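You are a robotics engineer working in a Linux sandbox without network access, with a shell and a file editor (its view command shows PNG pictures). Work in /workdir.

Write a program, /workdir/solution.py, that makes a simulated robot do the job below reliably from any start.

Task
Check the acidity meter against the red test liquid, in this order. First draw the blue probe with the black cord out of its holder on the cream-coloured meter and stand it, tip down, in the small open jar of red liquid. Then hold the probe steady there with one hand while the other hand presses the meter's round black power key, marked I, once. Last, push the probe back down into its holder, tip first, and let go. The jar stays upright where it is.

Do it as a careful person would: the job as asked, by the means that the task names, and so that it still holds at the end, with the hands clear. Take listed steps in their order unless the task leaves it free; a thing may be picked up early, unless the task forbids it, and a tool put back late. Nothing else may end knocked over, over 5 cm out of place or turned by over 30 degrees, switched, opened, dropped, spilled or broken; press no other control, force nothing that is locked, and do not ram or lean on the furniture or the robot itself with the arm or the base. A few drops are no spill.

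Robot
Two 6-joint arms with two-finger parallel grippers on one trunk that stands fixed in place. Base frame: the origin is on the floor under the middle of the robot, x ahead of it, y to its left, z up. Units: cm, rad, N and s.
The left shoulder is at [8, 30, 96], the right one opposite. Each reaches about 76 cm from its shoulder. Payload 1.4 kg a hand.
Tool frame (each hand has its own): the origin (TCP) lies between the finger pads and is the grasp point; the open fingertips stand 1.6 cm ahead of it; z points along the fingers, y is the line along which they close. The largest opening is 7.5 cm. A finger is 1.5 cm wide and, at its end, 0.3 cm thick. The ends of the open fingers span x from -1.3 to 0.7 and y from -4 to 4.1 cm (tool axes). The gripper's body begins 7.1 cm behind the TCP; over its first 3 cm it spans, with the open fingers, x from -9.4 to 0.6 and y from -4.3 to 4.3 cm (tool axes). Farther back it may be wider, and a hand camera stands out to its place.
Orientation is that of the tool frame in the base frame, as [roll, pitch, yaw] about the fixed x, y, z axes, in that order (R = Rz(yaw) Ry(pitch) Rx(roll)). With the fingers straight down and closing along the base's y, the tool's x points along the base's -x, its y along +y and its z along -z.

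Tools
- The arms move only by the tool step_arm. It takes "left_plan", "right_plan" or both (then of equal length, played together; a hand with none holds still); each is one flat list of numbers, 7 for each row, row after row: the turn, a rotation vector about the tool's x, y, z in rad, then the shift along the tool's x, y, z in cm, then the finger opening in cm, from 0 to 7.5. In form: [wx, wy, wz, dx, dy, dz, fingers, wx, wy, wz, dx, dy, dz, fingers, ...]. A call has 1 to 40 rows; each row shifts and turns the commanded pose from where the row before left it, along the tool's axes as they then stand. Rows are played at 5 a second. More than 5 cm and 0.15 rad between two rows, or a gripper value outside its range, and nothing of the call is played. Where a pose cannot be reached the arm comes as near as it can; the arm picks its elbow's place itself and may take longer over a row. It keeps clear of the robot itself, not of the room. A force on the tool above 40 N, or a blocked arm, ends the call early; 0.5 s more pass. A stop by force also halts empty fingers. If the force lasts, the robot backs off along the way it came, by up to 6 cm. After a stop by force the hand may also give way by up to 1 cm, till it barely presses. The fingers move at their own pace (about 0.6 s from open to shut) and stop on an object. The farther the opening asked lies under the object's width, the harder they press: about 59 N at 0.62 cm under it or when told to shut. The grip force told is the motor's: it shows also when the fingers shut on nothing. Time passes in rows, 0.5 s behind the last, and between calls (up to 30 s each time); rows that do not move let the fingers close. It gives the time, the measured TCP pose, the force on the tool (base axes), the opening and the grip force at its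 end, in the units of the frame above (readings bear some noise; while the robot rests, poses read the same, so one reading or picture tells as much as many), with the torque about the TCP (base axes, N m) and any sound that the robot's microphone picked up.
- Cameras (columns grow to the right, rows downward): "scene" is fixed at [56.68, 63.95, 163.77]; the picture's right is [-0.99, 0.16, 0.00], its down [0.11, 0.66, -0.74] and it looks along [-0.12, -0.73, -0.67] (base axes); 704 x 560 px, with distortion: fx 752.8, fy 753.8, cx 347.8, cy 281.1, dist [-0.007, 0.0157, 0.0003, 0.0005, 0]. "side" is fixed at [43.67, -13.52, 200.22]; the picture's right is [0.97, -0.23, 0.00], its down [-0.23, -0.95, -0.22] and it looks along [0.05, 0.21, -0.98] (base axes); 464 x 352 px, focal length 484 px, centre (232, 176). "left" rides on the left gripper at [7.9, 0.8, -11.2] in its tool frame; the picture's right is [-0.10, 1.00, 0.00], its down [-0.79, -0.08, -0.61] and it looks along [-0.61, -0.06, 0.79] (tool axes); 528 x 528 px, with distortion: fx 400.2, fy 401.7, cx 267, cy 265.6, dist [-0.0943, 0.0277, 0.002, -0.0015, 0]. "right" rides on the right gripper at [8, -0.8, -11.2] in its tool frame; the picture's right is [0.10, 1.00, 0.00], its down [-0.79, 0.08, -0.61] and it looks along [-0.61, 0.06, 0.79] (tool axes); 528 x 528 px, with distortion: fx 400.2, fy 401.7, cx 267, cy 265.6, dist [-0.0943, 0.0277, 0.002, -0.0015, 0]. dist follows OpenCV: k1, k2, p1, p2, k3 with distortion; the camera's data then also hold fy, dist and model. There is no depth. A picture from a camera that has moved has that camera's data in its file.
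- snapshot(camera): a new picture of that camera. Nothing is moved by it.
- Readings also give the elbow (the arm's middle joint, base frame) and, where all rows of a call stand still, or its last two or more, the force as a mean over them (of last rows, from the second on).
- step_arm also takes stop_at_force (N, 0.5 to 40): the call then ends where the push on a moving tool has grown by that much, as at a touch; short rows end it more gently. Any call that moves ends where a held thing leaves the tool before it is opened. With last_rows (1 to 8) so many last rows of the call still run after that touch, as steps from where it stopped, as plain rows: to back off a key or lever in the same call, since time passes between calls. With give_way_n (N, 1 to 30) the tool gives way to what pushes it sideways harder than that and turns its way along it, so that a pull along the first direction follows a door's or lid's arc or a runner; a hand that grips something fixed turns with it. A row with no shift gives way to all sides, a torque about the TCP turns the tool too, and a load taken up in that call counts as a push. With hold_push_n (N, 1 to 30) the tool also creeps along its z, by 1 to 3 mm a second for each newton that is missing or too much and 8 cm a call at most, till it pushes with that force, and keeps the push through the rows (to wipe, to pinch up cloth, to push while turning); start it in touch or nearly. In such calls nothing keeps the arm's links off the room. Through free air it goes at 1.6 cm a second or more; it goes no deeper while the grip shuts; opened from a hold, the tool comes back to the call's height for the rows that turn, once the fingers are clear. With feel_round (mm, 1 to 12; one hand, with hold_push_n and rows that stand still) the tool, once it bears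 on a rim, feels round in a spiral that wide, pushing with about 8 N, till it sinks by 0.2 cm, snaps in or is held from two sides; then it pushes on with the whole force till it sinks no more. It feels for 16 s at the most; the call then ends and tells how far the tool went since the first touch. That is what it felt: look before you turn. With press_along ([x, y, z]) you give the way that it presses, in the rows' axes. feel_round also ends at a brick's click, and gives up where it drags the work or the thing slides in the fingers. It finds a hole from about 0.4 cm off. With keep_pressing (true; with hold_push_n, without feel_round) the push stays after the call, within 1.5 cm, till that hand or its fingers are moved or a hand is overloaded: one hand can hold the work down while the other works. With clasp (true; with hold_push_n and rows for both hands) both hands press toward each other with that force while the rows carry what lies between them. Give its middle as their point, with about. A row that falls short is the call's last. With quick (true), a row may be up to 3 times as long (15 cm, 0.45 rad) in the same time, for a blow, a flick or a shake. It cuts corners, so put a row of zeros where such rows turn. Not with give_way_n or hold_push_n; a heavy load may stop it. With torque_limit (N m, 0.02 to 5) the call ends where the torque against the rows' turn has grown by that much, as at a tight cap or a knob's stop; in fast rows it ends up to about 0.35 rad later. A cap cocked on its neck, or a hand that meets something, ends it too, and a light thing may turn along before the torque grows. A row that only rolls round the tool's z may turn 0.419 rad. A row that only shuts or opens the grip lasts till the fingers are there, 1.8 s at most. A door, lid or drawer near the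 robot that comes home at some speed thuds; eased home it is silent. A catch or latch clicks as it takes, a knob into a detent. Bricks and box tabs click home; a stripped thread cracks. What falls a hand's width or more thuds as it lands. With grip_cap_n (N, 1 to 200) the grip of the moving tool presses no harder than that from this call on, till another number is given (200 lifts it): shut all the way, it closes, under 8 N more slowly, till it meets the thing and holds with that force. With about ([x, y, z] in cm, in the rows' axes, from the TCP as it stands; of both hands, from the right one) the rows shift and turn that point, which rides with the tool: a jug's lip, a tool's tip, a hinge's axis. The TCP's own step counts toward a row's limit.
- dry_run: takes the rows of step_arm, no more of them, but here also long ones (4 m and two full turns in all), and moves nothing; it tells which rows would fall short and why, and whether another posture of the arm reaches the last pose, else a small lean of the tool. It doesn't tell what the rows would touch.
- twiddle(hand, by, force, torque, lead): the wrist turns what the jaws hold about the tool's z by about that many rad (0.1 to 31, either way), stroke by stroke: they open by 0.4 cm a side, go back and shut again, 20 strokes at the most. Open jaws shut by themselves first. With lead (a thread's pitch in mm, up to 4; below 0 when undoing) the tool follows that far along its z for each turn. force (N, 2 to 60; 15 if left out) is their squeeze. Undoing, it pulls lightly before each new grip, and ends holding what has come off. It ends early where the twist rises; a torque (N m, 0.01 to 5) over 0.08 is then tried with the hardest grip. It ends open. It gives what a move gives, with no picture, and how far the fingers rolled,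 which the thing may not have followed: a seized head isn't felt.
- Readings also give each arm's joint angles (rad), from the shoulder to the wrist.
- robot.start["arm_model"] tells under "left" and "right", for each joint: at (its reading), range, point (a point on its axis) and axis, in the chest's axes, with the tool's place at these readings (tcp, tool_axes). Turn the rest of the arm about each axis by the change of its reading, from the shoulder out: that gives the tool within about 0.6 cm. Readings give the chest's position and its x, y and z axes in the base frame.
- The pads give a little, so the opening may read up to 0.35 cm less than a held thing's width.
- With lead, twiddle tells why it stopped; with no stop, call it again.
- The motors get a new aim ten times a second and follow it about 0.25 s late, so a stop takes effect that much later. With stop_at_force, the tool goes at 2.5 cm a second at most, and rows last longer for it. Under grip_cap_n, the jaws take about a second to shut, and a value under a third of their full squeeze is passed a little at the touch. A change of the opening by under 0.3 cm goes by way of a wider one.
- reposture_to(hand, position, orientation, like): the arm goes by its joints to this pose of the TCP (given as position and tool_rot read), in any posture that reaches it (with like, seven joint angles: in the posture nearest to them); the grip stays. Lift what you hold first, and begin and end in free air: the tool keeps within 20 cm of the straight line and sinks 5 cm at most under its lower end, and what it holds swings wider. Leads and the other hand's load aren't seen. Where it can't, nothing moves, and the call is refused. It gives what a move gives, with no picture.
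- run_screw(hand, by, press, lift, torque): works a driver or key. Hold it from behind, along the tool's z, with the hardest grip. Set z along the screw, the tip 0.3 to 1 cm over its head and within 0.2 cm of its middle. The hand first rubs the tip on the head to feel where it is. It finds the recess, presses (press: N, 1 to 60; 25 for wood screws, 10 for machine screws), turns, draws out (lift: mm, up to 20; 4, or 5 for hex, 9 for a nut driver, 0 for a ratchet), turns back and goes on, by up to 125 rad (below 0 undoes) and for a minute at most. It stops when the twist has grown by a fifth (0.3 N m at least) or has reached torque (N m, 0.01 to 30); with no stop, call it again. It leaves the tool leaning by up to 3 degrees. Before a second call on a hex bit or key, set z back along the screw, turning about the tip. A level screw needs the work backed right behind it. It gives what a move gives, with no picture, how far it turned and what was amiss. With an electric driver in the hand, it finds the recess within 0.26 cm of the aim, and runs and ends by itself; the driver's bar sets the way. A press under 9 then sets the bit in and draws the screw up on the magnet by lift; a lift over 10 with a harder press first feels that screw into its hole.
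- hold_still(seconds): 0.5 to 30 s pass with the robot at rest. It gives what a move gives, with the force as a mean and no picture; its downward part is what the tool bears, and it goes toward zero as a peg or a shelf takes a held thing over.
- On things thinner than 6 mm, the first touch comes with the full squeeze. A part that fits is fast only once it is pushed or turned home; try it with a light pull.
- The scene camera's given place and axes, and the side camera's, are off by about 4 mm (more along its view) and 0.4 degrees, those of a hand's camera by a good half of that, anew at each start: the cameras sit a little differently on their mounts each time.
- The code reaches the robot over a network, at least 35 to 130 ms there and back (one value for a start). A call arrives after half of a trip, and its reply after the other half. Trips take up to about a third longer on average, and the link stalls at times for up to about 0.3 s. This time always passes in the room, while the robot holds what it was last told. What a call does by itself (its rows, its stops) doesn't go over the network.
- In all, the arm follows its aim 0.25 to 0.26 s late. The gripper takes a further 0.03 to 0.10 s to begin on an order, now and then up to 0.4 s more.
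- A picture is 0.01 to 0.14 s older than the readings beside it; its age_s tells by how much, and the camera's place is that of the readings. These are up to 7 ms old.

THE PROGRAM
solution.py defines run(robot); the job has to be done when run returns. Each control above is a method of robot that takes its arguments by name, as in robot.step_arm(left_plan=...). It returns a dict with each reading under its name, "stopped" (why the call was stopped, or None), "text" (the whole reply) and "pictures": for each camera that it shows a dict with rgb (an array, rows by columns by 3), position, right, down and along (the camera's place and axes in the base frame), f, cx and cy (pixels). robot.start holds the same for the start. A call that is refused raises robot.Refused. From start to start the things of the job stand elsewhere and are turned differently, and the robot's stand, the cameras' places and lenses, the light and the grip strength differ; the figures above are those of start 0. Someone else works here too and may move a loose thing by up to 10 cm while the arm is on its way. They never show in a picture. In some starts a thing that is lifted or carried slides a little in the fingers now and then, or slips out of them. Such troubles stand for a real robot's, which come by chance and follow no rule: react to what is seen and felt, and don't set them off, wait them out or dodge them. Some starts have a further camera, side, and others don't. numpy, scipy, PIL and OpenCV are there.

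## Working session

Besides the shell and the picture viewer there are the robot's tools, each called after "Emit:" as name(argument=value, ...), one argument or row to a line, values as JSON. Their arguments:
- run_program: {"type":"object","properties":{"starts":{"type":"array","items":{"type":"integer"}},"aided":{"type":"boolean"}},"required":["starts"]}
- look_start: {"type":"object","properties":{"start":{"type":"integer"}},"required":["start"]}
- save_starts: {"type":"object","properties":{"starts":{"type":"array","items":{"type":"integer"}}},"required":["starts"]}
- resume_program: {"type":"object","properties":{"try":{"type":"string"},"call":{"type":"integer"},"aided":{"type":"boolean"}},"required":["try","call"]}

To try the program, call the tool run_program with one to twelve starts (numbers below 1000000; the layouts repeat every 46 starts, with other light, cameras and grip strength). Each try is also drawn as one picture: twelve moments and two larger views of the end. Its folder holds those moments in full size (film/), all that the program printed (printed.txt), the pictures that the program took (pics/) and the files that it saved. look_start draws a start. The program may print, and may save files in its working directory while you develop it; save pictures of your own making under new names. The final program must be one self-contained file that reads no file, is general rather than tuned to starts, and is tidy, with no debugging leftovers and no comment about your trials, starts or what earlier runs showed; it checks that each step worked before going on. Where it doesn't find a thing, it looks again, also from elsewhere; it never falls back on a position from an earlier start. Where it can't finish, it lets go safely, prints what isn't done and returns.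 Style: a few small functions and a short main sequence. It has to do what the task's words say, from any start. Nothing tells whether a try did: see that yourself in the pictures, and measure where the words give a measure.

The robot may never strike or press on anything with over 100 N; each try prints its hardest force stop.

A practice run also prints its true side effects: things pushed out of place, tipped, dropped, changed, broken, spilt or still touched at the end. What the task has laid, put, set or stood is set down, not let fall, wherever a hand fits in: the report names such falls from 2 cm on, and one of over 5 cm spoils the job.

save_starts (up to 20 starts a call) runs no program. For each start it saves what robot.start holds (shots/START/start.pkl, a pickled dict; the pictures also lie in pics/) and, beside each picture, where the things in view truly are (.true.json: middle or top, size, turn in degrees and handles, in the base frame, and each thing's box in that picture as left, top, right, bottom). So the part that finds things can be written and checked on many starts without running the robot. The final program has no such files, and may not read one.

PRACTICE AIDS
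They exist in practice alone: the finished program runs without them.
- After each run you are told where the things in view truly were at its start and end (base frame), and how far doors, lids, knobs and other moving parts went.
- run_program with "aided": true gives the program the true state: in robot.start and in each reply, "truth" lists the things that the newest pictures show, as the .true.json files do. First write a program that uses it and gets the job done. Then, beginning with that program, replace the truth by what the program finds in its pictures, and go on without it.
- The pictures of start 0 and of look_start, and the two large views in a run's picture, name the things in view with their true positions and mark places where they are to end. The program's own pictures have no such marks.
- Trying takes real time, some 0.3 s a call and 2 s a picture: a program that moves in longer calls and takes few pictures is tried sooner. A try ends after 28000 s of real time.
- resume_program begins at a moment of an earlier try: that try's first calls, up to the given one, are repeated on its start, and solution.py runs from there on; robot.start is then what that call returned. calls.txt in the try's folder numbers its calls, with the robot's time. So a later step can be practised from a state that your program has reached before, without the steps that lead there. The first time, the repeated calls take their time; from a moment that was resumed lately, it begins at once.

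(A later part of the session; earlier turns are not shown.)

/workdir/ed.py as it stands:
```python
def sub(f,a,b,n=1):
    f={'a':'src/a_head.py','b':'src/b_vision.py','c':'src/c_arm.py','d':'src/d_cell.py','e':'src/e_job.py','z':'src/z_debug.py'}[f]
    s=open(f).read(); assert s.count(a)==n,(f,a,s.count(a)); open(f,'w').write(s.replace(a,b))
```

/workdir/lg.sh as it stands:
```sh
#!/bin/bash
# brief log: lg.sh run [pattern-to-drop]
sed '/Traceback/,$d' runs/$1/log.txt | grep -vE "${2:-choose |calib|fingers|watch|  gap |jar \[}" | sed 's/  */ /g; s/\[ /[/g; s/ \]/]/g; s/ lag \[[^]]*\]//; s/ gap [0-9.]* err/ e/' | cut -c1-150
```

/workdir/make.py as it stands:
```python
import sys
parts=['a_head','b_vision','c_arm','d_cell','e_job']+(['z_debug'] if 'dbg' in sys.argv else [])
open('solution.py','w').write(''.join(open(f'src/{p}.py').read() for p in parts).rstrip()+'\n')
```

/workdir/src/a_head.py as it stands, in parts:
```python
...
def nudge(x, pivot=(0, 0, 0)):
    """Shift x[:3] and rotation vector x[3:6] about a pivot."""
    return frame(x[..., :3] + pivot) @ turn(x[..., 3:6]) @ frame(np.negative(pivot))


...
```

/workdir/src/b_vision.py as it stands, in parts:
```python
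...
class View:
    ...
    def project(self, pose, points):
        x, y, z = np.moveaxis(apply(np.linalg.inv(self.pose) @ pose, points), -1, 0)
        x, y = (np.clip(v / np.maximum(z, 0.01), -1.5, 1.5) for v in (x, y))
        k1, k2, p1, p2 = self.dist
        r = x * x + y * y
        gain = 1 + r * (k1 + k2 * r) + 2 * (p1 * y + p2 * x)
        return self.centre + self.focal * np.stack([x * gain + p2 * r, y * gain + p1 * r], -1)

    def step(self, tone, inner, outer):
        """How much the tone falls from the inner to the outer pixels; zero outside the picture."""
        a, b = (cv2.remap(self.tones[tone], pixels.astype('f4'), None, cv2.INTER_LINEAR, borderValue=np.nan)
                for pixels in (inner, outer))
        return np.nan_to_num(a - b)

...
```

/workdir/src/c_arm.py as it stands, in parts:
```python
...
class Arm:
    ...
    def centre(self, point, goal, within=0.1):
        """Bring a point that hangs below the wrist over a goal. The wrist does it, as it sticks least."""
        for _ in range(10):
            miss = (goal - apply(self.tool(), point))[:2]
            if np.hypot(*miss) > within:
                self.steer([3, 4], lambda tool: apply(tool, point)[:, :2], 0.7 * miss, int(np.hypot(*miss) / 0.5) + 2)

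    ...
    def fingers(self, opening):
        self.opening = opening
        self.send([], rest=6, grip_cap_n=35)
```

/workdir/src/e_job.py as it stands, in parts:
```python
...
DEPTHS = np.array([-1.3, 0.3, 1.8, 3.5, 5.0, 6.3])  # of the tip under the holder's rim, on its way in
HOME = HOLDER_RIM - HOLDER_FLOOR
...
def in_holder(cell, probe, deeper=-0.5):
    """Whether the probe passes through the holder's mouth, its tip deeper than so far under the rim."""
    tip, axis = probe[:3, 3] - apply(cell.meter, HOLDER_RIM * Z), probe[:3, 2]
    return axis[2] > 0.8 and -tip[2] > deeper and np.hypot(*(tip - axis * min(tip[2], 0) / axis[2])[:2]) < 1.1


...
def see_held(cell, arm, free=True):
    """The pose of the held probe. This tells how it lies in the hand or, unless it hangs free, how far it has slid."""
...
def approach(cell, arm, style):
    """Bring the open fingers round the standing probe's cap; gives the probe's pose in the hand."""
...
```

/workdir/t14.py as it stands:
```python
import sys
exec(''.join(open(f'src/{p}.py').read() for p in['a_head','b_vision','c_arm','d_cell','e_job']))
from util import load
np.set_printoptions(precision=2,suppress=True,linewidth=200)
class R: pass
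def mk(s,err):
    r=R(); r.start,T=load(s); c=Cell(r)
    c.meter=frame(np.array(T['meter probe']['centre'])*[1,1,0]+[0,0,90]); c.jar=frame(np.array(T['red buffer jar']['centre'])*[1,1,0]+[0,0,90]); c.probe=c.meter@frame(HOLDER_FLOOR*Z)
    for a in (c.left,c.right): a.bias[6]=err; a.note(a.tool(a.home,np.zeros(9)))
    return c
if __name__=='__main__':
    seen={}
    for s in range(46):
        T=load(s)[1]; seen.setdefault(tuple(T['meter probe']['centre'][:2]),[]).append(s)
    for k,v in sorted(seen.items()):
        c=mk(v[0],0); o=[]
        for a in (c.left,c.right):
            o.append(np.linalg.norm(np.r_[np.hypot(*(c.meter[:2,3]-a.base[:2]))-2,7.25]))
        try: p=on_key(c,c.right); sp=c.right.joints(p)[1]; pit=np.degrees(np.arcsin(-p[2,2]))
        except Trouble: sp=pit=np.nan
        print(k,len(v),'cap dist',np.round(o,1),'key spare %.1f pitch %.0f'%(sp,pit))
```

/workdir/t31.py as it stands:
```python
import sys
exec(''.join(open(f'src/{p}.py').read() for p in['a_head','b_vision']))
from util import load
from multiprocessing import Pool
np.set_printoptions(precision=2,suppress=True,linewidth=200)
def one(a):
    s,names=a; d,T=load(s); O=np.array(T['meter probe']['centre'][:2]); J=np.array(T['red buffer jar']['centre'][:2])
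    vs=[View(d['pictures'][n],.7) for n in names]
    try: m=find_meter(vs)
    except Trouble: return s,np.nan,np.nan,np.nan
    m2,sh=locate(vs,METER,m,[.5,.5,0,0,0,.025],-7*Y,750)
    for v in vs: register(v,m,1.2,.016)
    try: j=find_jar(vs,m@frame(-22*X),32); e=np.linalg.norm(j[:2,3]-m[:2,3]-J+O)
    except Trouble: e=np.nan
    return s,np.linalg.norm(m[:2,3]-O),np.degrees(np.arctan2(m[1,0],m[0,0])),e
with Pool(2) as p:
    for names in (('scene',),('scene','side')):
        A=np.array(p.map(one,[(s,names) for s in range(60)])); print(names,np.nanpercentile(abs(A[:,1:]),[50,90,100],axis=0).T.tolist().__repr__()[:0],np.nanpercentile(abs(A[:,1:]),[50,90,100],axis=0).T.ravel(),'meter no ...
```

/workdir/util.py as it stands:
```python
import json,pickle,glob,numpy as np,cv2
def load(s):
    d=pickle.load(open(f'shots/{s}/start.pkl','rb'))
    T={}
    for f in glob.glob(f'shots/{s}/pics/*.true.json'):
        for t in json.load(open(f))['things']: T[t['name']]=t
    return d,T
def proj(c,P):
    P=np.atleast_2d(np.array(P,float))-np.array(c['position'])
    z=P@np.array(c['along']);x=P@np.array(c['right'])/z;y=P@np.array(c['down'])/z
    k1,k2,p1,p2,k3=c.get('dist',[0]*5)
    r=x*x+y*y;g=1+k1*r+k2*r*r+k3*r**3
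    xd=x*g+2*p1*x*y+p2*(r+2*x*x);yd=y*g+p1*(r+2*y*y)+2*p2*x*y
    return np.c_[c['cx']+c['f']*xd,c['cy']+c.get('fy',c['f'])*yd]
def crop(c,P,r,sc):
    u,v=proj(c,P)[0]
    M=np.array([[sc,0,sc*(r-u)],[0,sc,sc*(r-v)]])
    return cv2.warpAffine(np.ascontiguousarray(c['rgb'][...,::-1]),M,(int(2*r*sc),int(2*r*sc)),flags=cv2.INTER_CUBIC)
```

```bash
cd /workdir && cat t21.py; cat ed.py; ./lg.sh 032_start211 "watch|jar \[|calib|meter\?|fingers" | awk '$1>=150'
```

```text
exec(open('t14.py').read().split("if __name__")[0])
from multiprocessing import Pool
seen={}
for s in range(46):
    T=load(s)[1]; seen.setdefault(tuple(T['meter probe']['centre'][:2]),[]).append(s)
def one(a):
    k,v=a; out=[]
    for err in (0.5,0,-0.8,-1.6):
        c=mk(v[0],err)
        try:
            arm,st=choose_carrier(c); w,h=way_to_probe(c,arm,st); o='%s p%.0f d%.1f s%.1f'%(arm.name[0],np.degrees(st[0]),st[1],arm.joints(w)[1].min())
            arm.held=h; W=way_into_holder(c,arm); o+=' in%.1f,%.1f t%.0f'%(arm.joints(W)[1][0],arm.joints(W)[1].min(),np.degrees(np.arccos((W[0]@h)[2,2]))); arm.held=None
        except Trouble as e: o='NO'
        try: p=on_key(c,c.right); o+=' k%.1f %.1f'%(c.right.joints(p)[1],np.degrees(np.arcsin(-p[2,2])))
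        except Trouble: o+=' kNO'
        out.append(o)
    return k,len(v),out
with Pool(2) as p:
    for r in p.map(one,[a for a in sorted(seen.items()) if a[0][0]>70]): print(r[0],r[1],' | '.join(r[2]))
def sub(f,a,b,n=1):
    f={'a':'src/a_head.py','b':'src/b_vision.py','c':'src/c_arm.py','d':'src/d_cell.py','e':'src/e_job.py','z':'src/z_debug.py'}[f]
    s=open(f).read(); assert s.count(a)==n,(f,a,s.count(a)); open(f,'w').write(s.replace(a,b))
150 321 probe [-32.83 16.08 8.04] tip [-33.55 15.1 0.64] tilt 9.3 [0.35 0.6 0.] TRUE [-33.2 16. 7.9] tilt 9
150 321 held [-1.08 0.06 12.4] pitch -14 gap 1.4
150 321 lift_out right
151 327 follow r [-33.98 15.09 8.3] [48. -4. 0.] el 1.81 e [-0.06 0.03 -1.12]
152 329 steer r [1] [-34.05 14.96 10.05] [49. -5. 0.] el 1.8 gap 1.4
155 329 probe [-32.72 15.66 17.06] tip [-33.31 14.57 9.67] tilt 9.5 [0.46 0.92 0.15] TRUE [-33.3 15.9 16.8] tilt 9
155 329 held [-1.27 0.25 12.69] pitch -15 gap 1.4
155 329 stand_in_holder right
155 329 carry right
156 335 follow l [-55.12 43.11 25.71] [18. 55. -0.] el 1.44 e [-0.13 -0.09 0.04]
156 335 choose r [0.01 0.19 0.34] cost 15.3 gap 0.6 spare 0.7
157 344 follow r [-0.79 0. 11.49] [21. -27. 2.] el 0.81 e [0.04 0.03 -0.36]
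157 344 choose l [-0.19 -0.22 9.46 0.07 0.03] cost 2.0 gap 5.7 spare 1.8
158 351 follow l [-17.55 9.52 15.76] [-33. 34. 1.] el 0.81 e [0.04 -0.11 0.09]
158 351 enter_holder right
158 351 line_up right
161 351 probe [-2.19 0.04 19.9] tip [-0.91 0.94 12.56] tilt 12.1 [0.46 0.79 0.] TRUE [-2.4 0.2 19.4] tilt 13
161 351 held [-1.68 -0.15 11.63] pitch -15 gap 1.4
161 351 choose r [-0.01 -0. 0.62] cost 191.3 gap 0.2 spare -0.8
162 359 follow r [-1.31 -0.08 9.5] [21. -14. -0.] el 0.44 e [0.08 0.18 -0.79]
163 361 steer r [3, 4] [-0.99 -0.1 10.85] [20. -16. -0.] el 0.42 gap 1.4
164 363 steer r [3, 4] [-0.58 -0.05 12.4] [20. -20. -0.] el 0.46 gap 1.4
165 364 steer r [3, 4] [-0.47 -0.08 12.66] [20. -20. -0.] el 0.45 gap 1.4
166 366 steer r [3, 4] [-0.44 0.13 13.02] [21. -21. -0.] el 0.45 gap 1.4
169 366 probe [-0.82 -0.19 19.75] tip [-0.01 0.06 12.3] tilt 6.5 [0.46 0.98 0.] TRUE [-1.1 -0.1 19.8] tilt 7
169 366 held [-1.8 -0.03 12.3] pitch -15 gap 1.4
169 366 choose r [-0.01 0.05 -0.87] cost 64.3 gap 0.4 spare -0.0
170 369 steer r [1] [-0.08 0.08 12.58] [21. -21. -0.] el 0.44 gap 1.4
171 370 steer r [1] [0. 0.1 12.72] [21. -22. -0.] el 0.43 gap 1.4
172 372 steer r [1] [0.07 0.13 11.85] [21. -21. -0.] el 0.43 gap 1.4
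173 374 steer r [1] [0.01 0.15 10.7] [21. -20. -0.] el 0.47 gap 1.4
174 375 steer r [1] [0.09 0.19 10.73] [21. -20. -0.] el 0.45 gap 1.4
175 377 steer r [1] [0.14 0.24 9.91] [21. -20. -0.] el 0.44 gap 1.4
176 379 steer r [1] [0.19 0.21 9.42] [21. -19. -0.] el 0.41 gap 1.4
177 380 steer r [3, 4] [-0.29 0.11 7.34] [21. -16. -0.] el 0.45 gap 1.4
178 382 steer r [3, 4] [-0.36 -0. 7.33] [21. -15. -0.] el 0.44 gap 1.4
179 383 steer r [3, 4] [-0.41 0.04 7.27] [21. -15. -0.] el 0.47 gap 1.4
182 383 probe [-0.48 0.12 15.45] tip [-0.4 0.11 7.95] tilt 0.6 [0.48 0.85 0.] TRUE [-0.6 0.2 14.8] tilt 1
182 383 held [-1.81 -0.05 11.53] pitch -15 gap 1.4
182 383 TROUBLE choose the right arm has no room there 
182 383 clear_hands
183 386 gap r 1.4
183 386 stand_in_jar right
183 386 carry right
183 386 lift_out right
183 386 TROUBLE choose the right arm has no room there 
183 386 stand_in_holder right
183 386 carry right
183 386 lift_out right
183 386 TROUBLE choose the right arm has no room there 
184 389 steer r [1] [-0.5 0.07 7.61] [21. -15. -1.] el 0.48 gap 1.4
185 390 steer r [1] [-0.49 0.18 6.9] [21. -15. -1.] el 0.44 gap 1.4
186 392 steer r [1] [-0.43 0.18 6.43] [21. -14. -1.] el 0.43 gap 1.4
187 394 steer r [1] [-0.48 0.2 5.7] [21. -14. -1.] el 0.42 gap 1.4
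188 395 steer r [1] [-0.47 0.16 5.07] [21. -13. -1.] el 0.42 gap 1.4
189 397 steer r [1] [-0.54 0.14 4.13] [21. -13. -1.] el 0.47 gap 1.4
190 399 steer r [1] [-0.58 0.13 3.92] [21. -12. -1.] el 0.47 gap 1.4
191 400 steer r [1] [-0.57 0.04 3.17] [21. -12. -1.] el 0.46 gap 1.4
192 402 steer r [1] [-0.6 0.05 2.36] [21. -11. -1.] el 0.46 gap 1.4
193 404 steer r [1] [-0.64 0.15 2.01] [21. -11. -1.] el 0.47 gap 1.4
194 405 steer r [1] [-0.52 0.17 1.72] [21. -11. -1.] el 0.43 gap 1.4
195 407 steer r [1] [-0.46 0.22 1.71] [21. -11. -1.] el 0.42 gap 1.4
195 407 let_go right
196 409 gap r 4.54
196 409 choose r [-0.92] cost 1.4 gap 3.0 spare 2.2
198 419 follow r [-6.23 -1.93 17.18] [22. -10. -1.] el 1.13 e [0.13 0.03 -0.62]
201 419 probe [-0.32 0.11 8.49] tip [-0.17 0. 1.] tilt 1.4 [0.1 0.42 0.02] TRUE [-0.4 0.2 8.5] tilt 0
201 419 probe [-34.28 15.55 7.81] tip [-35.03 14.4 0.43] tilt 10.5 [0. 0. 0.12] TRUE [-0.4 0.2 8.5] tilt 0
203 431 follow r [-55.04 -38.41 26.46] [-17. 56. -0.] el 1.41 e [-0.02 -0.12 0.16]
204 437 follow l [-55.09 43.3 25.7] [19. 56. -0.] el 1.43 e [-0.1 0.24 -0.01]
205 437 probe [-0.49 0.21 8.6] tip [-0.38 0.34 1.11] tilt 1.3 [0.46] TRUE [-0.4 0.2 8.5] tilt 0
205 437 probe [-34.23 15.52 7.81] tip [-34.96 14.36 0.43] tilt 10.6 [0.15] TRUE [-0.4 0.2 8.5] tilt 0
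205 437 put_back
205 437 clear_hands
206 437 probe [-0.45 0.23 8.57] tip [-0.34 0.31 1.07] tilt 1.0 [0.46] TRUE [-0.4 0.2 8.5] tilt 0
```

```bash
cd /workdir && ./lg.sh 032_start43 "watch|jar \[|calib|meter\?|fingers|choose" | awk '$1>=95 && $1<=166' | cut -c1-120
```

```text
 95 187 probe [-14.2 17.33 17.91] tip [-14.54 17.51 10.42] tilt 3.0 [0.48 0.9 0.94] TRUE [-14.1 17.3 18.1] tilt 3
 95 187 held [0.02 -0.03 13.38] pitch -7 gap 1.41
 95 187 stand_in_holder left
 95 187 carry left
 96 193 follow r [-44.33 -27.95 25.09] [-15. 59. 2.] el 1.43 e [-0.22 0.05 0.04]
 97 202 follow l [-0.43 0.64 11.38] [-18. -16. -3.] el 0.79 e [-0.02 0.13 -0.42]
 98 207 follow r [-17.69 -11.35 14.22] [26. 45. 1.] el 1.54 e [-0.08 -0.11 -0.05]
 98 207 enter_holder left
 98 207 line_up left
101 207 probe [-1.41 1. 18.72] tip [-0.39 0.3 11.32] tilt 9.5 [0.42 1. 0.65] TRUE [-1.4 1.1 18.8] tilt 10
101 207 held [-0.01 0.25 13.46] pitch -7 gap 1.41
102 210 steer l [1] [-0.64 0.26 10.51] [-18. -16. -3.] el 0.78 gap 1.41
103 211 steer l [1] [-0.54 0.25 9.8] [-18. -15. -3.] el 0.78 gap 1.41
104 212 steer l [3, 4] [-0.44 0.2 10.] [-18. -16. -3.] el 0.77 gap 1.41
105 214 steer l [3, 4] [-0.17 0.13 10.66] [-17. -17. -4.] el 0.76 gap 1.41
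106 215 steer l [3, 4] [-0.15 0.17 10.69] [-17. -17. -4.] el 0.76 gap 1.41
107 216 steer l [3, 4] [-0.12 0.15 10.57] [-17. -17. -4.] el 0.77 gap 1.41
108 218 steer l [3, 4] [-0.24 0.19 10.33] [-17. -16. -4.] el 0.77 gap 1.41
111 218 probe [-0.97 0.99 17.71] tip [-0.01 0.23 10.31] tilt 9.4 [0.42 1. 0.56] TRUE [-0.9 1.1 17.8] tilt 10
111 218 held [-0.04 0.25 13.5] pitch -8 gap 1.41
112 221 steer l [1] [-0.3 0.22 10.08] [-17. -16. -4.] el 0.77 gap 1.41
113 222 steer l [1] [-0.24 0.26 9.29] [-17. -15. -4.] el 0.77 gap 1.41
116 222 probe [-0.84 0.96 16.79] tip [0.02 0.27 9.38] tilt 8.5 [0.44 0.98 0.54] TRUE [-0.8 1. 16.8] tilt 9
116 222 held [-0.03 0.21 13.44] pitch -8 gap 1.41
117 225 steer l [3, 4] [-0.41 0.29 8.92] [-17. -15. -3.] el 0.77 gap 1.41
118 226 steer l [3, 4] [-0.34 0.27 8.92] [-17. -15. -3.] el 0.77 gap 1.41
119 227 steer l [3, 4] [-0.14 0.22 9.14] [-17. -16. -4.] el 0.77 gap 1.41
120 229 steer l [3, 4] [-0.22 0.18 9.] [-17. -15. -4.] el 0.76 gap 1.41
123 229 probe [-0.8 0.92 16.43] tip [0.06 0.26 9.01] tilt 8.3 [0.42 0.98 0.54] TRUE [-0.8 1. 16.4] tilt 9
123 229 held [-0.03 0.13 13.44] pitch -7 gap 1.41
124 231 steer l [3, 4] [-0.24 0.16 8.94] [-17. -15. -3.] el 0.77 gap 1.41
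127 231 probe [-0.82 0.84 16.37] tip [0.02 0.18 8.94] tilt 8.2 [0.42 1. 0.54] TRUE [-0.8 0.9 16.4] tilt 9
127 231 held [-0.08 0.08 13.48] pitch -7 gap 1.41
128 234 steer l [3, 4] [-0.31 0.21 8.44] [-18. -14. -3.] el 0.77 gap 1.41
129 235 steer l [3, 4] [-0.29 0.26 8.41] [-18. -14. -3.] el 0.77 gap 1.41
130 236 steer l [3, 4] [-0.3 0.31 8.38] [-18. -14. -3.] el 0.77 gap 1.41
131 238 steer l [3, 4] [-0.35 0.24 8.42] [-18. -14. -3.] el 0.77 gap 1.41
132 239 steer l [3, 4] [-0.36 0.22 8.44] [-18. -14. -3.] el 0.77 gap 1.41
133 240 steer l [3, 4] [-0.15 0.16 8.79] [-18. -15. -3.] el 0.77 gap 1.41
134 242 steer l [3, 4] [-0.13 0.2 8.78] [-18. -15. -3.] el 0.77 gap 1.41
135 243 steer l [3, 4] [-0.21 0.16 8.67] [-18. -15. -3.] el 0.76 gap 1.41
138 243 probe [-0.85 0.7 16.14] tip [-0.06 0.09 8.7] tilt 7.6 [0.44 1. 0.56] TRUE [-0.8 0.8 16.2] tilt 8
138 243 held [-0.07 0.15 13.47] pitch -8 gap 1.41
139 246 steer l [1] [-0.26 0.14 8.68] [-18. -15. -3.] el 0.77 gap 1.41
140 247 steer l [1] [-0.3 0.14 8.68] [-18. -15. -3.] el 0.77 gap 1.41
141 249 steer l [1] [-0.32 0.14 8.69] [-18. -15. -3.] el 0.77 gap 1.41
142 250 steer l [1] [-0.35 0.18 8.87] [-18. -15. -3.] el 0.77 gap 1.41
143 252 steer l [3, 4] [-0.26 0.23 8.91] [-18. -15. -3.] el 0.77 gap 1.41
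146 252 probe [-0.87 0.75 16.25] tip [-0.09 0.14 8.82] tilt 7.6 [0.42 0.98 0.58] TRUE [-0.9 0.8 16.3] tilt 8
146 252 held [-0.09 0.23 13.58] pitch -8 gap 1.41
147 254 steer l [3, 4] [-0.33 0.1 8.79] [-18. -15. -3.] el 0.77 gap 1.41
148 256 steer l [3, 4] [-0.32 0.18 8.82] [-18. -15. -3.] el 0.77 gap 1.41
149 257 steer l [1] [-0.28 0.22 8.82] [-17. -15. -3.] el 0.77 gap 1.41
150 259 steer l [1] [-0.25 0.25 8.65] [-17. -15. -3.] el 0.76 gap 1.41
151 260 steer l [1] [-0.18 0.18 8.61] [-17. -15. -3.] el 0.76 gap 1.41
152 262 steer l [1] [-0.19 0.2 7.99] [-17. -14. -3.] el 0.75 gap 1.41
153 264 steer l [1] [-0.14 0.28 7.65] [-17. -14. -3.] el 0.76 gap 1.41
154 265 steer l [1] [-0.15 0.15 6.95] [-17. -14. -3.] el 0.76 gap 1.41
155 267 steer l [1] [-0.2 0.17 6.59] [-17. -13. -3.] el 0.76 gap 1.41
158 267 TROUBLE find_jar the jar is not to be seen [0. 0.06 0.]
158 267 probe [-0.55 0.77 14.18] tip [0.12 0.31 6.73] tilt 6.2 [0.42 0.85 0.56] TRUE [-0.6 0.8 14.2] tilt 7
158 267 held [-0.04 0.19 13.48] pitch -7 gap 1.41
159 273 follow l [0.05 -0.02 1.55] [-17. -11. -2.] el 0.75 e [0.07 -0.07 -0.25]
160 274 steer l [1] [0.05 0.01 1.52] [-17. -11. -2.] el 0.75 gap 1.41
161 276 steer l [1] [0.02 -0.04 1.18] [-17. -11. -2.] el 0.76 gap 1.41
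162 277 steer l [1] [0.02 -0.09 1.] [-17. -11. -2.] el 0.76 gap 1.41
165 277 TROUBLE find_jar the jar is not to be seen [0. 0.06 0.]
165 277 probe [-0.12 0.36 8.5] tip [0.13 0.14 1.] tilt 2.5 [0.29 0.4 0.38] TRUE [-0.1 0.4 8.5] tilt 3
165 277 held [-0.07 0.07 13.48] pitch -8 gap 1.41
165 277 let_go left
166 281 gap l 4.51
```

```bash
cd /workdir && export OMP_NUM_THREADS=1 OPENBLAS_NUM_THREADS=1; python t21.py > /tmp/before.txt; python - <<'E'
from ed import sub
sub('b','''    """Scores offsets from a pose by how well the shape's edges part the tones of the pictures."""''','''    """Scores offsets from a pose by how well the shape's edges part the tones in each of the pictures."""''')
sub('b','''        poses = pose @ nudge(x, pivot)
        return np.mean([np.tanh(view.step(shape.tone, view.project(poses, p - shape.breadth * n),
                                          view.project(poses, p + shape.breadth * n)) / 15).mean(1)
                        for view, (p, n) in zip(views, models)], axis=0)
''','''        poses = pose @ nudge(x, pivot)
        steps = [view.step(shape.tone, *(view.project(poses, p + side * shape.breadth * n) for side in (-1, 1)))
                 for view, (p, n) in zip(views, models)]
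        shares = np.array([np.tanh(step / 15).mean(1) for step in steps])
        return (np.tanh(2.5 * shares) / 1.5 if len(views) > 1 else shares).mean(0)
''')
sub('e','''DEPTHS = np.array([-1.3, 0.3, 1.8, 3.5, 5.0, 6.3])  # of the tip under the holder's rim, on its way in
''','''DEPTHS = np.array([-1.3, 0.3, 1.8, 3.5, 5.3])  # of the tip under the holder's rim, on its way in
LEANS = np.array([0.25, 0.25, 0.2, 0.09, 0.035])  # that the holder's play allows at these depths
''')
sub('e','''    """Probe poses down the holder. It leans towards the arm, as far as the holder's play allows."""
    inside = np.maximum(DEPTHS, 0) / 2
    tilt = np.minimum(abs(lean[:, None]), 0.22 / (inside + 0.01))
''','''    """Probe poses down the holder. It leans towards the arm, which gains reach."""
    inside, tilt = np.maximum(DEPTHS, 0) / 2, np.minimum(abs(lean[:, None]), LEANS)
''')
sub('e','''    """Grasp the standing probe while the other hand watches. A narrow grip is on the cap's edge and is made anew."""''','''    """Grasp the standing probe while the other hand watches. A narrow grip at the fingers' ends is made anew."""''')
sub('e','''    for deeper, least in ((0, 1.37), (0.5, 1.37), (0.5, 1.0)):
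        held = approach(cell, arm, np.subtract(style, (0, deeper, 0)))
        arm.fingers(0)
        arm.held, cell.probe = held, None
        if least < arm.gap < 1.8:
''','''    for deeper in (0, 0.45, 0.45, 0.9):
        held = approach(cell, arm, np.subtract(style, (0, deeper, 0)))
        arm.fingers(0)
        arm.held, cell.probe = held, None
        if (1.37 if style[1] - deeper > 0.25 else 1.15) < arm.gap < 1.8:
''')
sub('e','''        if in_holder(cell, see_held(cell, arm, False), HOME - short):
            return
''','''        if in_holder(cell, see_held(cell, arm, False), HOME - short):
            return
        arm.centre(arm.held[:3, 3], cell.meter[:3, 3], 0.2)
''')
E
python t21.py > /tmp/after.txt; cat /tmp/before.txt; echo; cat /tmp/after.txt
```

```text
(73.5, -7.4) 11 r p6 d0.0 s4.1 in1.5,1.5 t1 k5.5 29.8 | r p7 d0.0 s3.3 in1.5,1.5 t3 k5.1 29.6 | r p5 d0.0 s3.1 in1.5,1.5 t3 k4.2 29.8 | r p3 d-0.0 s2.8 in1.5,1.5 t4 k3.6 29.7
(73.5, -2.4) 3 l p-2 d-0.1 s1.9 in1.7,1.7 t5 k3.9 29.9 | l p-2 d0.1 s1.6 in1.7,1.7 t6 k3.5 29.9 | l p-5 d-0.1 s1.1 in1.7,1.7 t8 k2.8 29.8 | l p-7 d0.1 s0.9 in1.5,1.5 t8 k2.0 30.1
(73.5, 2.6) 1 l p4 d-0.0 s2.6 in1.5,1.5 t4 k2.0 29.9 | l p2 d0.0 s2.6 in1.5,1.5 t4 k2.0 29.0 | l p-1 d-0.0 s2.5 in1.5,1.5 t4 k1.7 27.9 | l p1 d-0.0 s1.5 in1.5,1.5 t6 k1.5 26.4
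(78.5, -2.4) 4 r p-11 d0.3 s0.6 in1.5,1.2 t9 k1.0 25.8 | r p-11 d0.3 s0.1 in1.5,0.8 t11 k0.7 25.5 | r p-13 d0.8 s0.0 in1.5,0.6 t11 k0.2 24.8 | r p-14 d1.1 s-0.5 in1.5,0.1 t14 k0.2 22.9

(73.5, -7.4) 11 r p6 d0.0 s4.1 in1.5,1.5 t1 k5.5 29.8 | r p7 d0.0 s3.3 in1.5,1.5 t3 k5.1 29.6 | r p5 d0.0 s3.1 in1.5,1.5 t3 k4.2 29.8 | r p3 d-0.0 s2.8 in1.5,1.5 t4 k3.6 29.7
(73.5, -2.4) 3 l p-2 d-0.0 s2.0 in1.5,1.5 t5 k3.9 29.9 | l p-2 d0.1 s1.6 in1.7,1.7 t6 k3.5 29.9 | l p-4 d0.0 s1.1 in1.5,1.3 t7 k2.8 29.8 | l p-7 d0.2 s0.9 in1.5,1.0 t8 k2.0 30.1
(73.5, 2.6) 1 l p4 d-0.0 s2.6 in1.5,1.5 t4 k2.0 29.9 | l p2 d0.0 s2.7 in1.5,1.5 t4 k2.0 29.0 | l p-0 d0.0 s2.5 in1.5,1.5 t4 k1.7 27.9 | l p0 d-0.0 s1.6 in1.5,1.5 t6 k1.5 26.4
(78.5, -2.4) 4 r p-9 d0.3 s0.5 in1.5,0.6 t9 k1.0 25.8 | r p-11 d0.3 s0.2 in1.5,0.4 t10 k0.7 25.5 | r p-14 d0.8 s0.0 in1.5,0.1 t12 k0.2 24.8 | r p-14 d1.1 s-0.5 in1.5,-0.3 t14 k0.2 22.9
```

```bash
cd /workdir && python - <<'E'
from ed import sub
sub('e','np.array([0.25, 0.25, 0.2, 0.09, 0.035])','np.array([0.25, 0.25, 0.22, 0.1, 0.05])')
sub('z','NOSIDE = 1','NOSIDE = 2')
E
export OMP_NUM_THREADS=1 OPENBLAS_NUM_THREADS=1; python mock.py 4 2>&1 | tail -3; python t31.py; python make.py dbg; cp -r src bak/src10
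```

```text
no side
cleared 235 4 [73.5 -7.4] [60.6 -1.9] swap t 327 pics 127 cpu 11 gap 0.7 cost 24.5 []
('scene',)  [0.71 1.34 1.81 0.2  0.54 0.81 0.12 0.29 0.5 ] meter none [53.] jar none [29. 30. 53.] bad []
('scene', 'side')  [0.56 1.12 1.4  0.2  0.5  0.72 0.13 0.25 1.42] meter none [] jar none [] bad [[53.0, 1.417542871121833]]
```

Emit:
run_program(
  starts=[95,97,119,91,53,61,62,64,65,66,75,76],
)

```text
start 95: the program ran to its end; ended at 386 s after 212 calls; force stops 0; side effects: none; picture: runs/033_start95/film.png
truly, at the start (base frame, cm): meter probe middle [78.5, -2.4, 98.5], turned -90.0 degrees; red buffer jar middle [44.4, 5.5, 93.7], turned -151.0 degrees; meter power key middle [74.5, -7.5, 93.4], slid to -0.0 (shut 0.0, open 0.2); probe holder top [78.5, -2.4, 90.9], turned -90.0 degrees; red screw cap middle [52.0, 19.0, 90.7], turned -90.0 degrees; yellow buffer jar middle [57.0, 40.0, 93.7], turned -90.0 degrees; yellow screw cap middle [57.0, 40.0, 97.1], turned -90.0 degrees; sample jar middle [55.0, 50.0, 93.7], turned -90.0 degrees; white screw cap middle [55.0, 50.0, 97.1], turned -90.0 degrees; current knob middle [69.1, -33.0, 93.6], turned to 0.0 degrees (shut 0.0, open 270.0); thumb nut middle [69.5, 30.0, 93.3], turned -90.0 degrees; output key middle [70.0, -27.4, 93.6], slid to -0.0 (shut 0.0, open 0.2); thumb nut middle [69.5, 22.0, 93.3], turned -90.0 degrees; supply power switch middle [69.8, -23.8, 93.5], turned to -12.0 degrees (shut -12.0, open 12.0); counter zero key middle [70.0, -34.2, 98.3], slid to -0.0 (shut 0.0, open 0.2); green test lead middle [63.6, -46.7, 109.5]
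truly, at the end (base frame, cm): meter probe middle [78.2, -2.4, 98.5], turned -117.0 degrees; red buffer jar middle [44.4, 5.5, 93.7], turned -151.0 degrees; meter power key middle [74.5, -7.6, 93.4], slid to -0.0 (shut 0.0, open 0.2); probe holder top [78.2, -2.3, 90.9], turned -88.0 degrees; tube clamp lever middle [47.4, -58.5, 101.0], turned to -0.0 degrees (shut 0.0, open 70.0); pump direction switch middle [51.3, -59.5, 103.9], turned to 0.0 degrees (shut -25.0, open 25.0); pump inlet tube middle [46.5, -57.2, 93.3]; tube connector middle [44.7, -57.9, 90.7], turned -52.0 degrees; white screw cap middle [55.0, 50.0, 97.1], turned -90.0 degrees; yellow screw cap middle [57.0, 40.0, 97.1], turned -90.0 degrees; pump track shoe middle [48.4, -64.5, 99.5], slid to -0.0 (shut 0.0, open 0.6); sample jar middle [55.0, 50.0, 93.7], turned -90.0 degrees; yellow buffer jar middle [57.0, 40.0, 93.7], turned -90.0 degrees; pump rotor middle [48.7, -64.4, 96.2], turned to 0.0 degrees (shut 0.0, open 360.0); flow cell middle [50.1, -69.7, 114.3], turned -90.0 degrees; green test lead middle [63.6, -46.7, 109.5]
truly, parts that move: meter power key slides from 0 (shut) to 2 (open) mm: -0 at the start, -0 to 0.6 on the way, -0 at the end; current knob turns from 0 (shut) to 270 (open) degrees: 0 at the start, 0 to 0 on the way, 0 at the end; output key slides from 0 (shut) to 2 (open) mm: -0 at the start, -0 to -0 on the way, -0 at the end; supply power switch turns from -12 (shut) to 12 (open) degrees: -12 at the start, -12 to -12 on the way, -12 at the end; counter zero key slides from 0 (shut) to 2 (open) mm: -0 at the start, -0 to -0 on the way, -0 at the end; pump speed knob turns from 0 (shut) to 270 (open) degrees: 135 at the start, 135 to 135 on the way, 135 at the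 end; calibration key slides from 0 (shut) to 2 (open) mm: -0 at the start, -0 to -0 on the way, -0 at the end; dial turns from 0 (shut) to 355 (open) degrees: 0 at the start, 0 to 0 on the way, 0 at the end
cleared 212

start 97: the program ran to its end; ended at 426 s after 237 calls; force stops 0; side effects: none; picture: runs/033_start97/film.png
truly, at the start (base frame, cm): meter probe middle [78.5, -2.4, 98.5], turned -90.0 degrees; red buffer jar middle [45.4, -2.0, 93.7], turned 90.0 degrees; meter power key middle [74.5, -7.5, 93.4], slid to -0.0 (shut 0.0, open 0.2); probe holder top [78.5, -2.4, 90.9], turned -90.0 degrees; red screw cap middle [52.0, 19.0, 90.7], turned -90.0 degrees; yellow buffer jar middle [57.0, 40.0, 93.7], turned -90.0 degrees; yellow screw cap middle [57.0, 40.0, 97.1], turned -90.0 degrees; pump inlet tube middle [46.5, -57.2, 93.3]; sample jar middle [55.0, 50.0, 93.7], turned -90.0 degrees; white screw cap middle [55.0, 50.0, 97.1], turned -90.0 degrees; current knob middle [69.1, -33.0, 93.6], turned to 0.0 degrees (shut 0.0, open 270.0); thumb nut middle [69.5, 30.0, 93.3], turned -90.0 degrees; output key middle [70.0, -27.4, 93.6], slid to -0.0 (shut 0.0, open 0.2); thumb nut middle [69.5, 22.0, 93.3], turned -90.0 degrees; supply power switch middle [69.8, -23.8, 93.5], turned to -12.0 degrees (shut -12.0, open 12.0); counter zero key middle [70.0, -34.2, 98.3], slid to -0.0 (shut 0.0, open 0.2)
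truly, at the end (base frame, cm): meter probe middle [78.2, -2.6, 98.5], turned -100.0 degrees; red buffer jar middle [45.5, -2.1, 93.7], turned 90.0 degrees; meter power key middle [74.4, -7.7, 93.4], slid to -0.0 (shut 0.0, open 0.2); probe holder top [78.1, -2.4, 90.9], turned -86.0 degrees; tube clamp lever middle [47.4, -58.5, 101.0], turned to -0.0 degrees (shut 0.0, open 70.0); pump direction switch middle [51.3, -59.5, 103.9], turned to 0.0 degrees (shut -25.0, open 25.0); pump inlet tube middle [46.5, -57.2, 93.3]; tube connector middle [44.7, -57.9, 90.7], turned -52.0 degrees; white screw cap middle [55.0, 50.0, 97.1], turned -90.0 degrees; pump track shoe middle [48.4, -64.5, 99.5], slid to -0.0 (shut 0.0, open 0.6); yellow screw cap middle [57.0, 40.0, 97.1], turned -90.0 degrees; sample jar middle [55.0, 50.0, 93.7], turned -90.0 degrees; pump rotor middle [48.7, -64.4, 96.2], turned to 0.0 degrees (shut 0.0, open 360.0); yellow buffer jar middle [57.0, 40.0, 93.7], turned -90.0 degrees; flow cell middle [50.1, -69.7, 114.3], turned -90.0 degrees; green test lead middle [63.6, -46.7, 109.5]
truly, parts that move: meter power key slides from 0 (shut) to 2 (open) mm: -0 at the start, -0 to 0.6 on the way, -0 at the end; current knob turns from 0 (shut) to 270 (open) degrees: 0 at the start, 0 to 0 on the way, 0 at the end; output key slides from 0 (shut) to 2 (open) mm: -0 at the start, -0 to -0 on the way, -0 at the end; supply power switch turns from -12 (shut) to 12 (open) degrees: -12 at the start, -12 to -12 on the way, -12 at the end; counter zero key slides from 0 (shut) to 2 (open) mm: -0 at the start, -0 to -0 on the way, -0 at the end; calibration key slides from 0 (shut) to 2 (open) mm: -0 at the start, -0 to -0 on the way, -0 at the end; dial turns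 from 0 (shut) to 355 (open) degrees: 0 at the start, 0 to 0 on the way, 0 at the end; tube clamp lever turns from 0 (shut) to 70 (open) degrees: -0 at the start, -0 to -0 on the way, -0 at the end
cleared 237

start 119: the program ran to its end; ended at 411 s after 210 calls; force stops 0; side effects: none; picture: runs/033_start119/film.png
truly, at the start (base frame, cm): meter probe middle [78.5, -2.4, 98.5], turned -90.0 degrees; red buffer jar middle [44.6, 12.9, 93.7], turned -92.0 degrees; meter power key middle [74.5, -7.5, 93.4], slid to -0.0 (shut 0.0, open 0.2); probe holder top [78.5, -2.4, 90.9], turned -90.0 degrees; red screw cap middle [52.0, 19.0, 90.7], turned -90.0 degrees; yellow buffer jar middle [57.0, 40.0, 93.7], turned -90.0 degrees; yellow screw cap middle [57.0, 40.0, 97.1], turned -90.0 degrees; sample jar middle [55.0, 50.0, 93.7], turned -90.0 degrees; white screw cap middle [55.0, 50.0, 97.1], turned -90.0 degrees; tube clamp lever middle [47.4, -58.5, 101.0], turned to -0.0 degrees (shut 0.0, open 70.0); current knob middle [69.1, -33.0, 93.6], turned to 0.0 degrees (shut 0.0, open 270.0); thumb nut middle [69.5, 30.0, 93.3], turned -90.0 degrees; output key middle [70.0, -27.4, 93.6], slid to -0.0 (shut 0.0, open 0.2); supply power switch middle [69.8, -23.8, 93.5], turned to -12.0 degrees (shut -12.0, open 12.0); thumb nut middle [69.5, 22.0, 93.3], turned -90.0 degrees; counter zero key middle [70.0, -34.2, 98.3], slid to -0.0 (shut 0.0, open 0.2)
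truly, at the end (base frame, cm): meter probe middle [78.4, -2.1, 98.5], turned -109.0 degrees; red buffer jar middle [44.8, 12.8, 93.7], turned -92.0 degrees; meter power key middle [74.6, -7.5, 93.4], slid to -0.0 (shut 0.0, open 0.2); probe holder top [78.3, -2.2, 90.9], turned -87.0 degrees; tube clamp lever middle [47.4, -58.5, 101.0], turned to -0.0 degrees (shut 0.0, open 70.0); pump direction switch middle [51.3, -59.5, 103.9], turned to 0.0 degrees (shut -25.0, open 25.0); pump inlet tube middle [46.5, -57.2, 93.3]; tube connector middle [44.7, -57.9, 90.7], turned -52.0 degrees; white screw cap middle [55.0, 50.0, 97.1], turned -90.0 degrees; pump track shoe middle [48.4, -64.5, 99.5], slid to -0.0 (shut 0.0, open 0.6); yellow screw cap middle [57.0, 40.0, 97.1], turned -90.0 degrees; sample jar middle [55.0, 50.0, 93.7], turned -90.0 degrees; pump rotor middle [48.7, -64.4, 96.2], turned to 0.0 degrees (shut 0.0, open 360.0); flow cell middle [50.1, -69.7, 114.3], turned -90.0 degrees; yellow buffer jar middle [57.0, 40.0, 93.7], turned -90.0 degrees; green test lead middle [63.6, -46.7, 109.5]
truly, parts that move: meter power key slides from 0 (shut) to 2 (open) mm: -0 at the start, -0 to 0.7 on the way, -0 at the end; tube clamp lever turns from 0 (shut) to 70 (open) degrees: -0 at the start, -0 to -0 on the way, -0 at the end; current knob turns from 0 (shut) to 270 (open) degrees: 0 at the start, 0 to 0 on the way, 0 at the end; output key slides from 0 (shut) to 2 (open) mm: -0 at the start, -0 to -0 on the way, -0 at the end; supply power switch turns from -12 (shut) to 12 (open) degrees: -12 at the start, -12 to -12 on the way, -12 at the end; counter zero key slides from 0 (shut) to 2 (open) mm: -0 at the start, -0 to -0 on the way, -0 at the end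; pump speed knob turns from 0 (shut) to 270 (open) degrees: 135 at the start, 135 to 135 on the way, 135 at the end; calibration key slides from 0 (shut) to 2 (open) mm: -0 at the start, -0 to -0 on the way, -0 at the end
no side
cleared 210

start 91: the program ran to its end; ended at 367 s after 212 calls; force stops 0; side effects: none; picture: runs/033_start91/film.png
truly, at the start (base frame, cm): meter probe middle [73.5, -7.4, 98.5], turned -90.0 degrees; red buffer jar middle [50.5, 4.4, 93.7], turned -61.0 degrees; meter power key middle [69.5, -12.5, 93.4], slid to -0.0 (shut 0.0, open 0.2); probe holder top [73.5, -7.4, 90.9], turned -90.0 degrees; yellow buffer jar middle [52.0, 35.0, 93.7], turned -90.0 degrees; red screw cap middle [47.0, 14.0, 90.7], turned -90.0 degrees; yellow screw cap middle [52.0, 35.0, 97.1], turned -90.0 degrees; sample jar middle [50.0, 45.0, 93.7], turned -90.0 degrees; white screw cap middle [50.0, 45.0, 97.1], turned -90.0 degrees; thumb nut middle [64.5, 25.0, 93.3], turned -90.0 degrees; supply power switch middle [64.8, -28.8, 93.5], turned to -12.0 degrees (shut -12.0, open 12.0); current knob middle [64.1, -38.0, 93.6], turned to 0.0 degrees (shut 0.0, open 270.0); output key middle [65.0, -32.4, 93.6], slid to -0.0 (shut 0.0, open 0.2); thumb nut middle [64.5, 17.0, 93.3], turned -90.0 degrees; bench scale tare button middle [66.1, 42.6, 91.9], slid to -0.0 (shut 0.0, open 0.2); stained titanium electrode middle [66.6, 21.0, 92.2], turned -90.0 degrees
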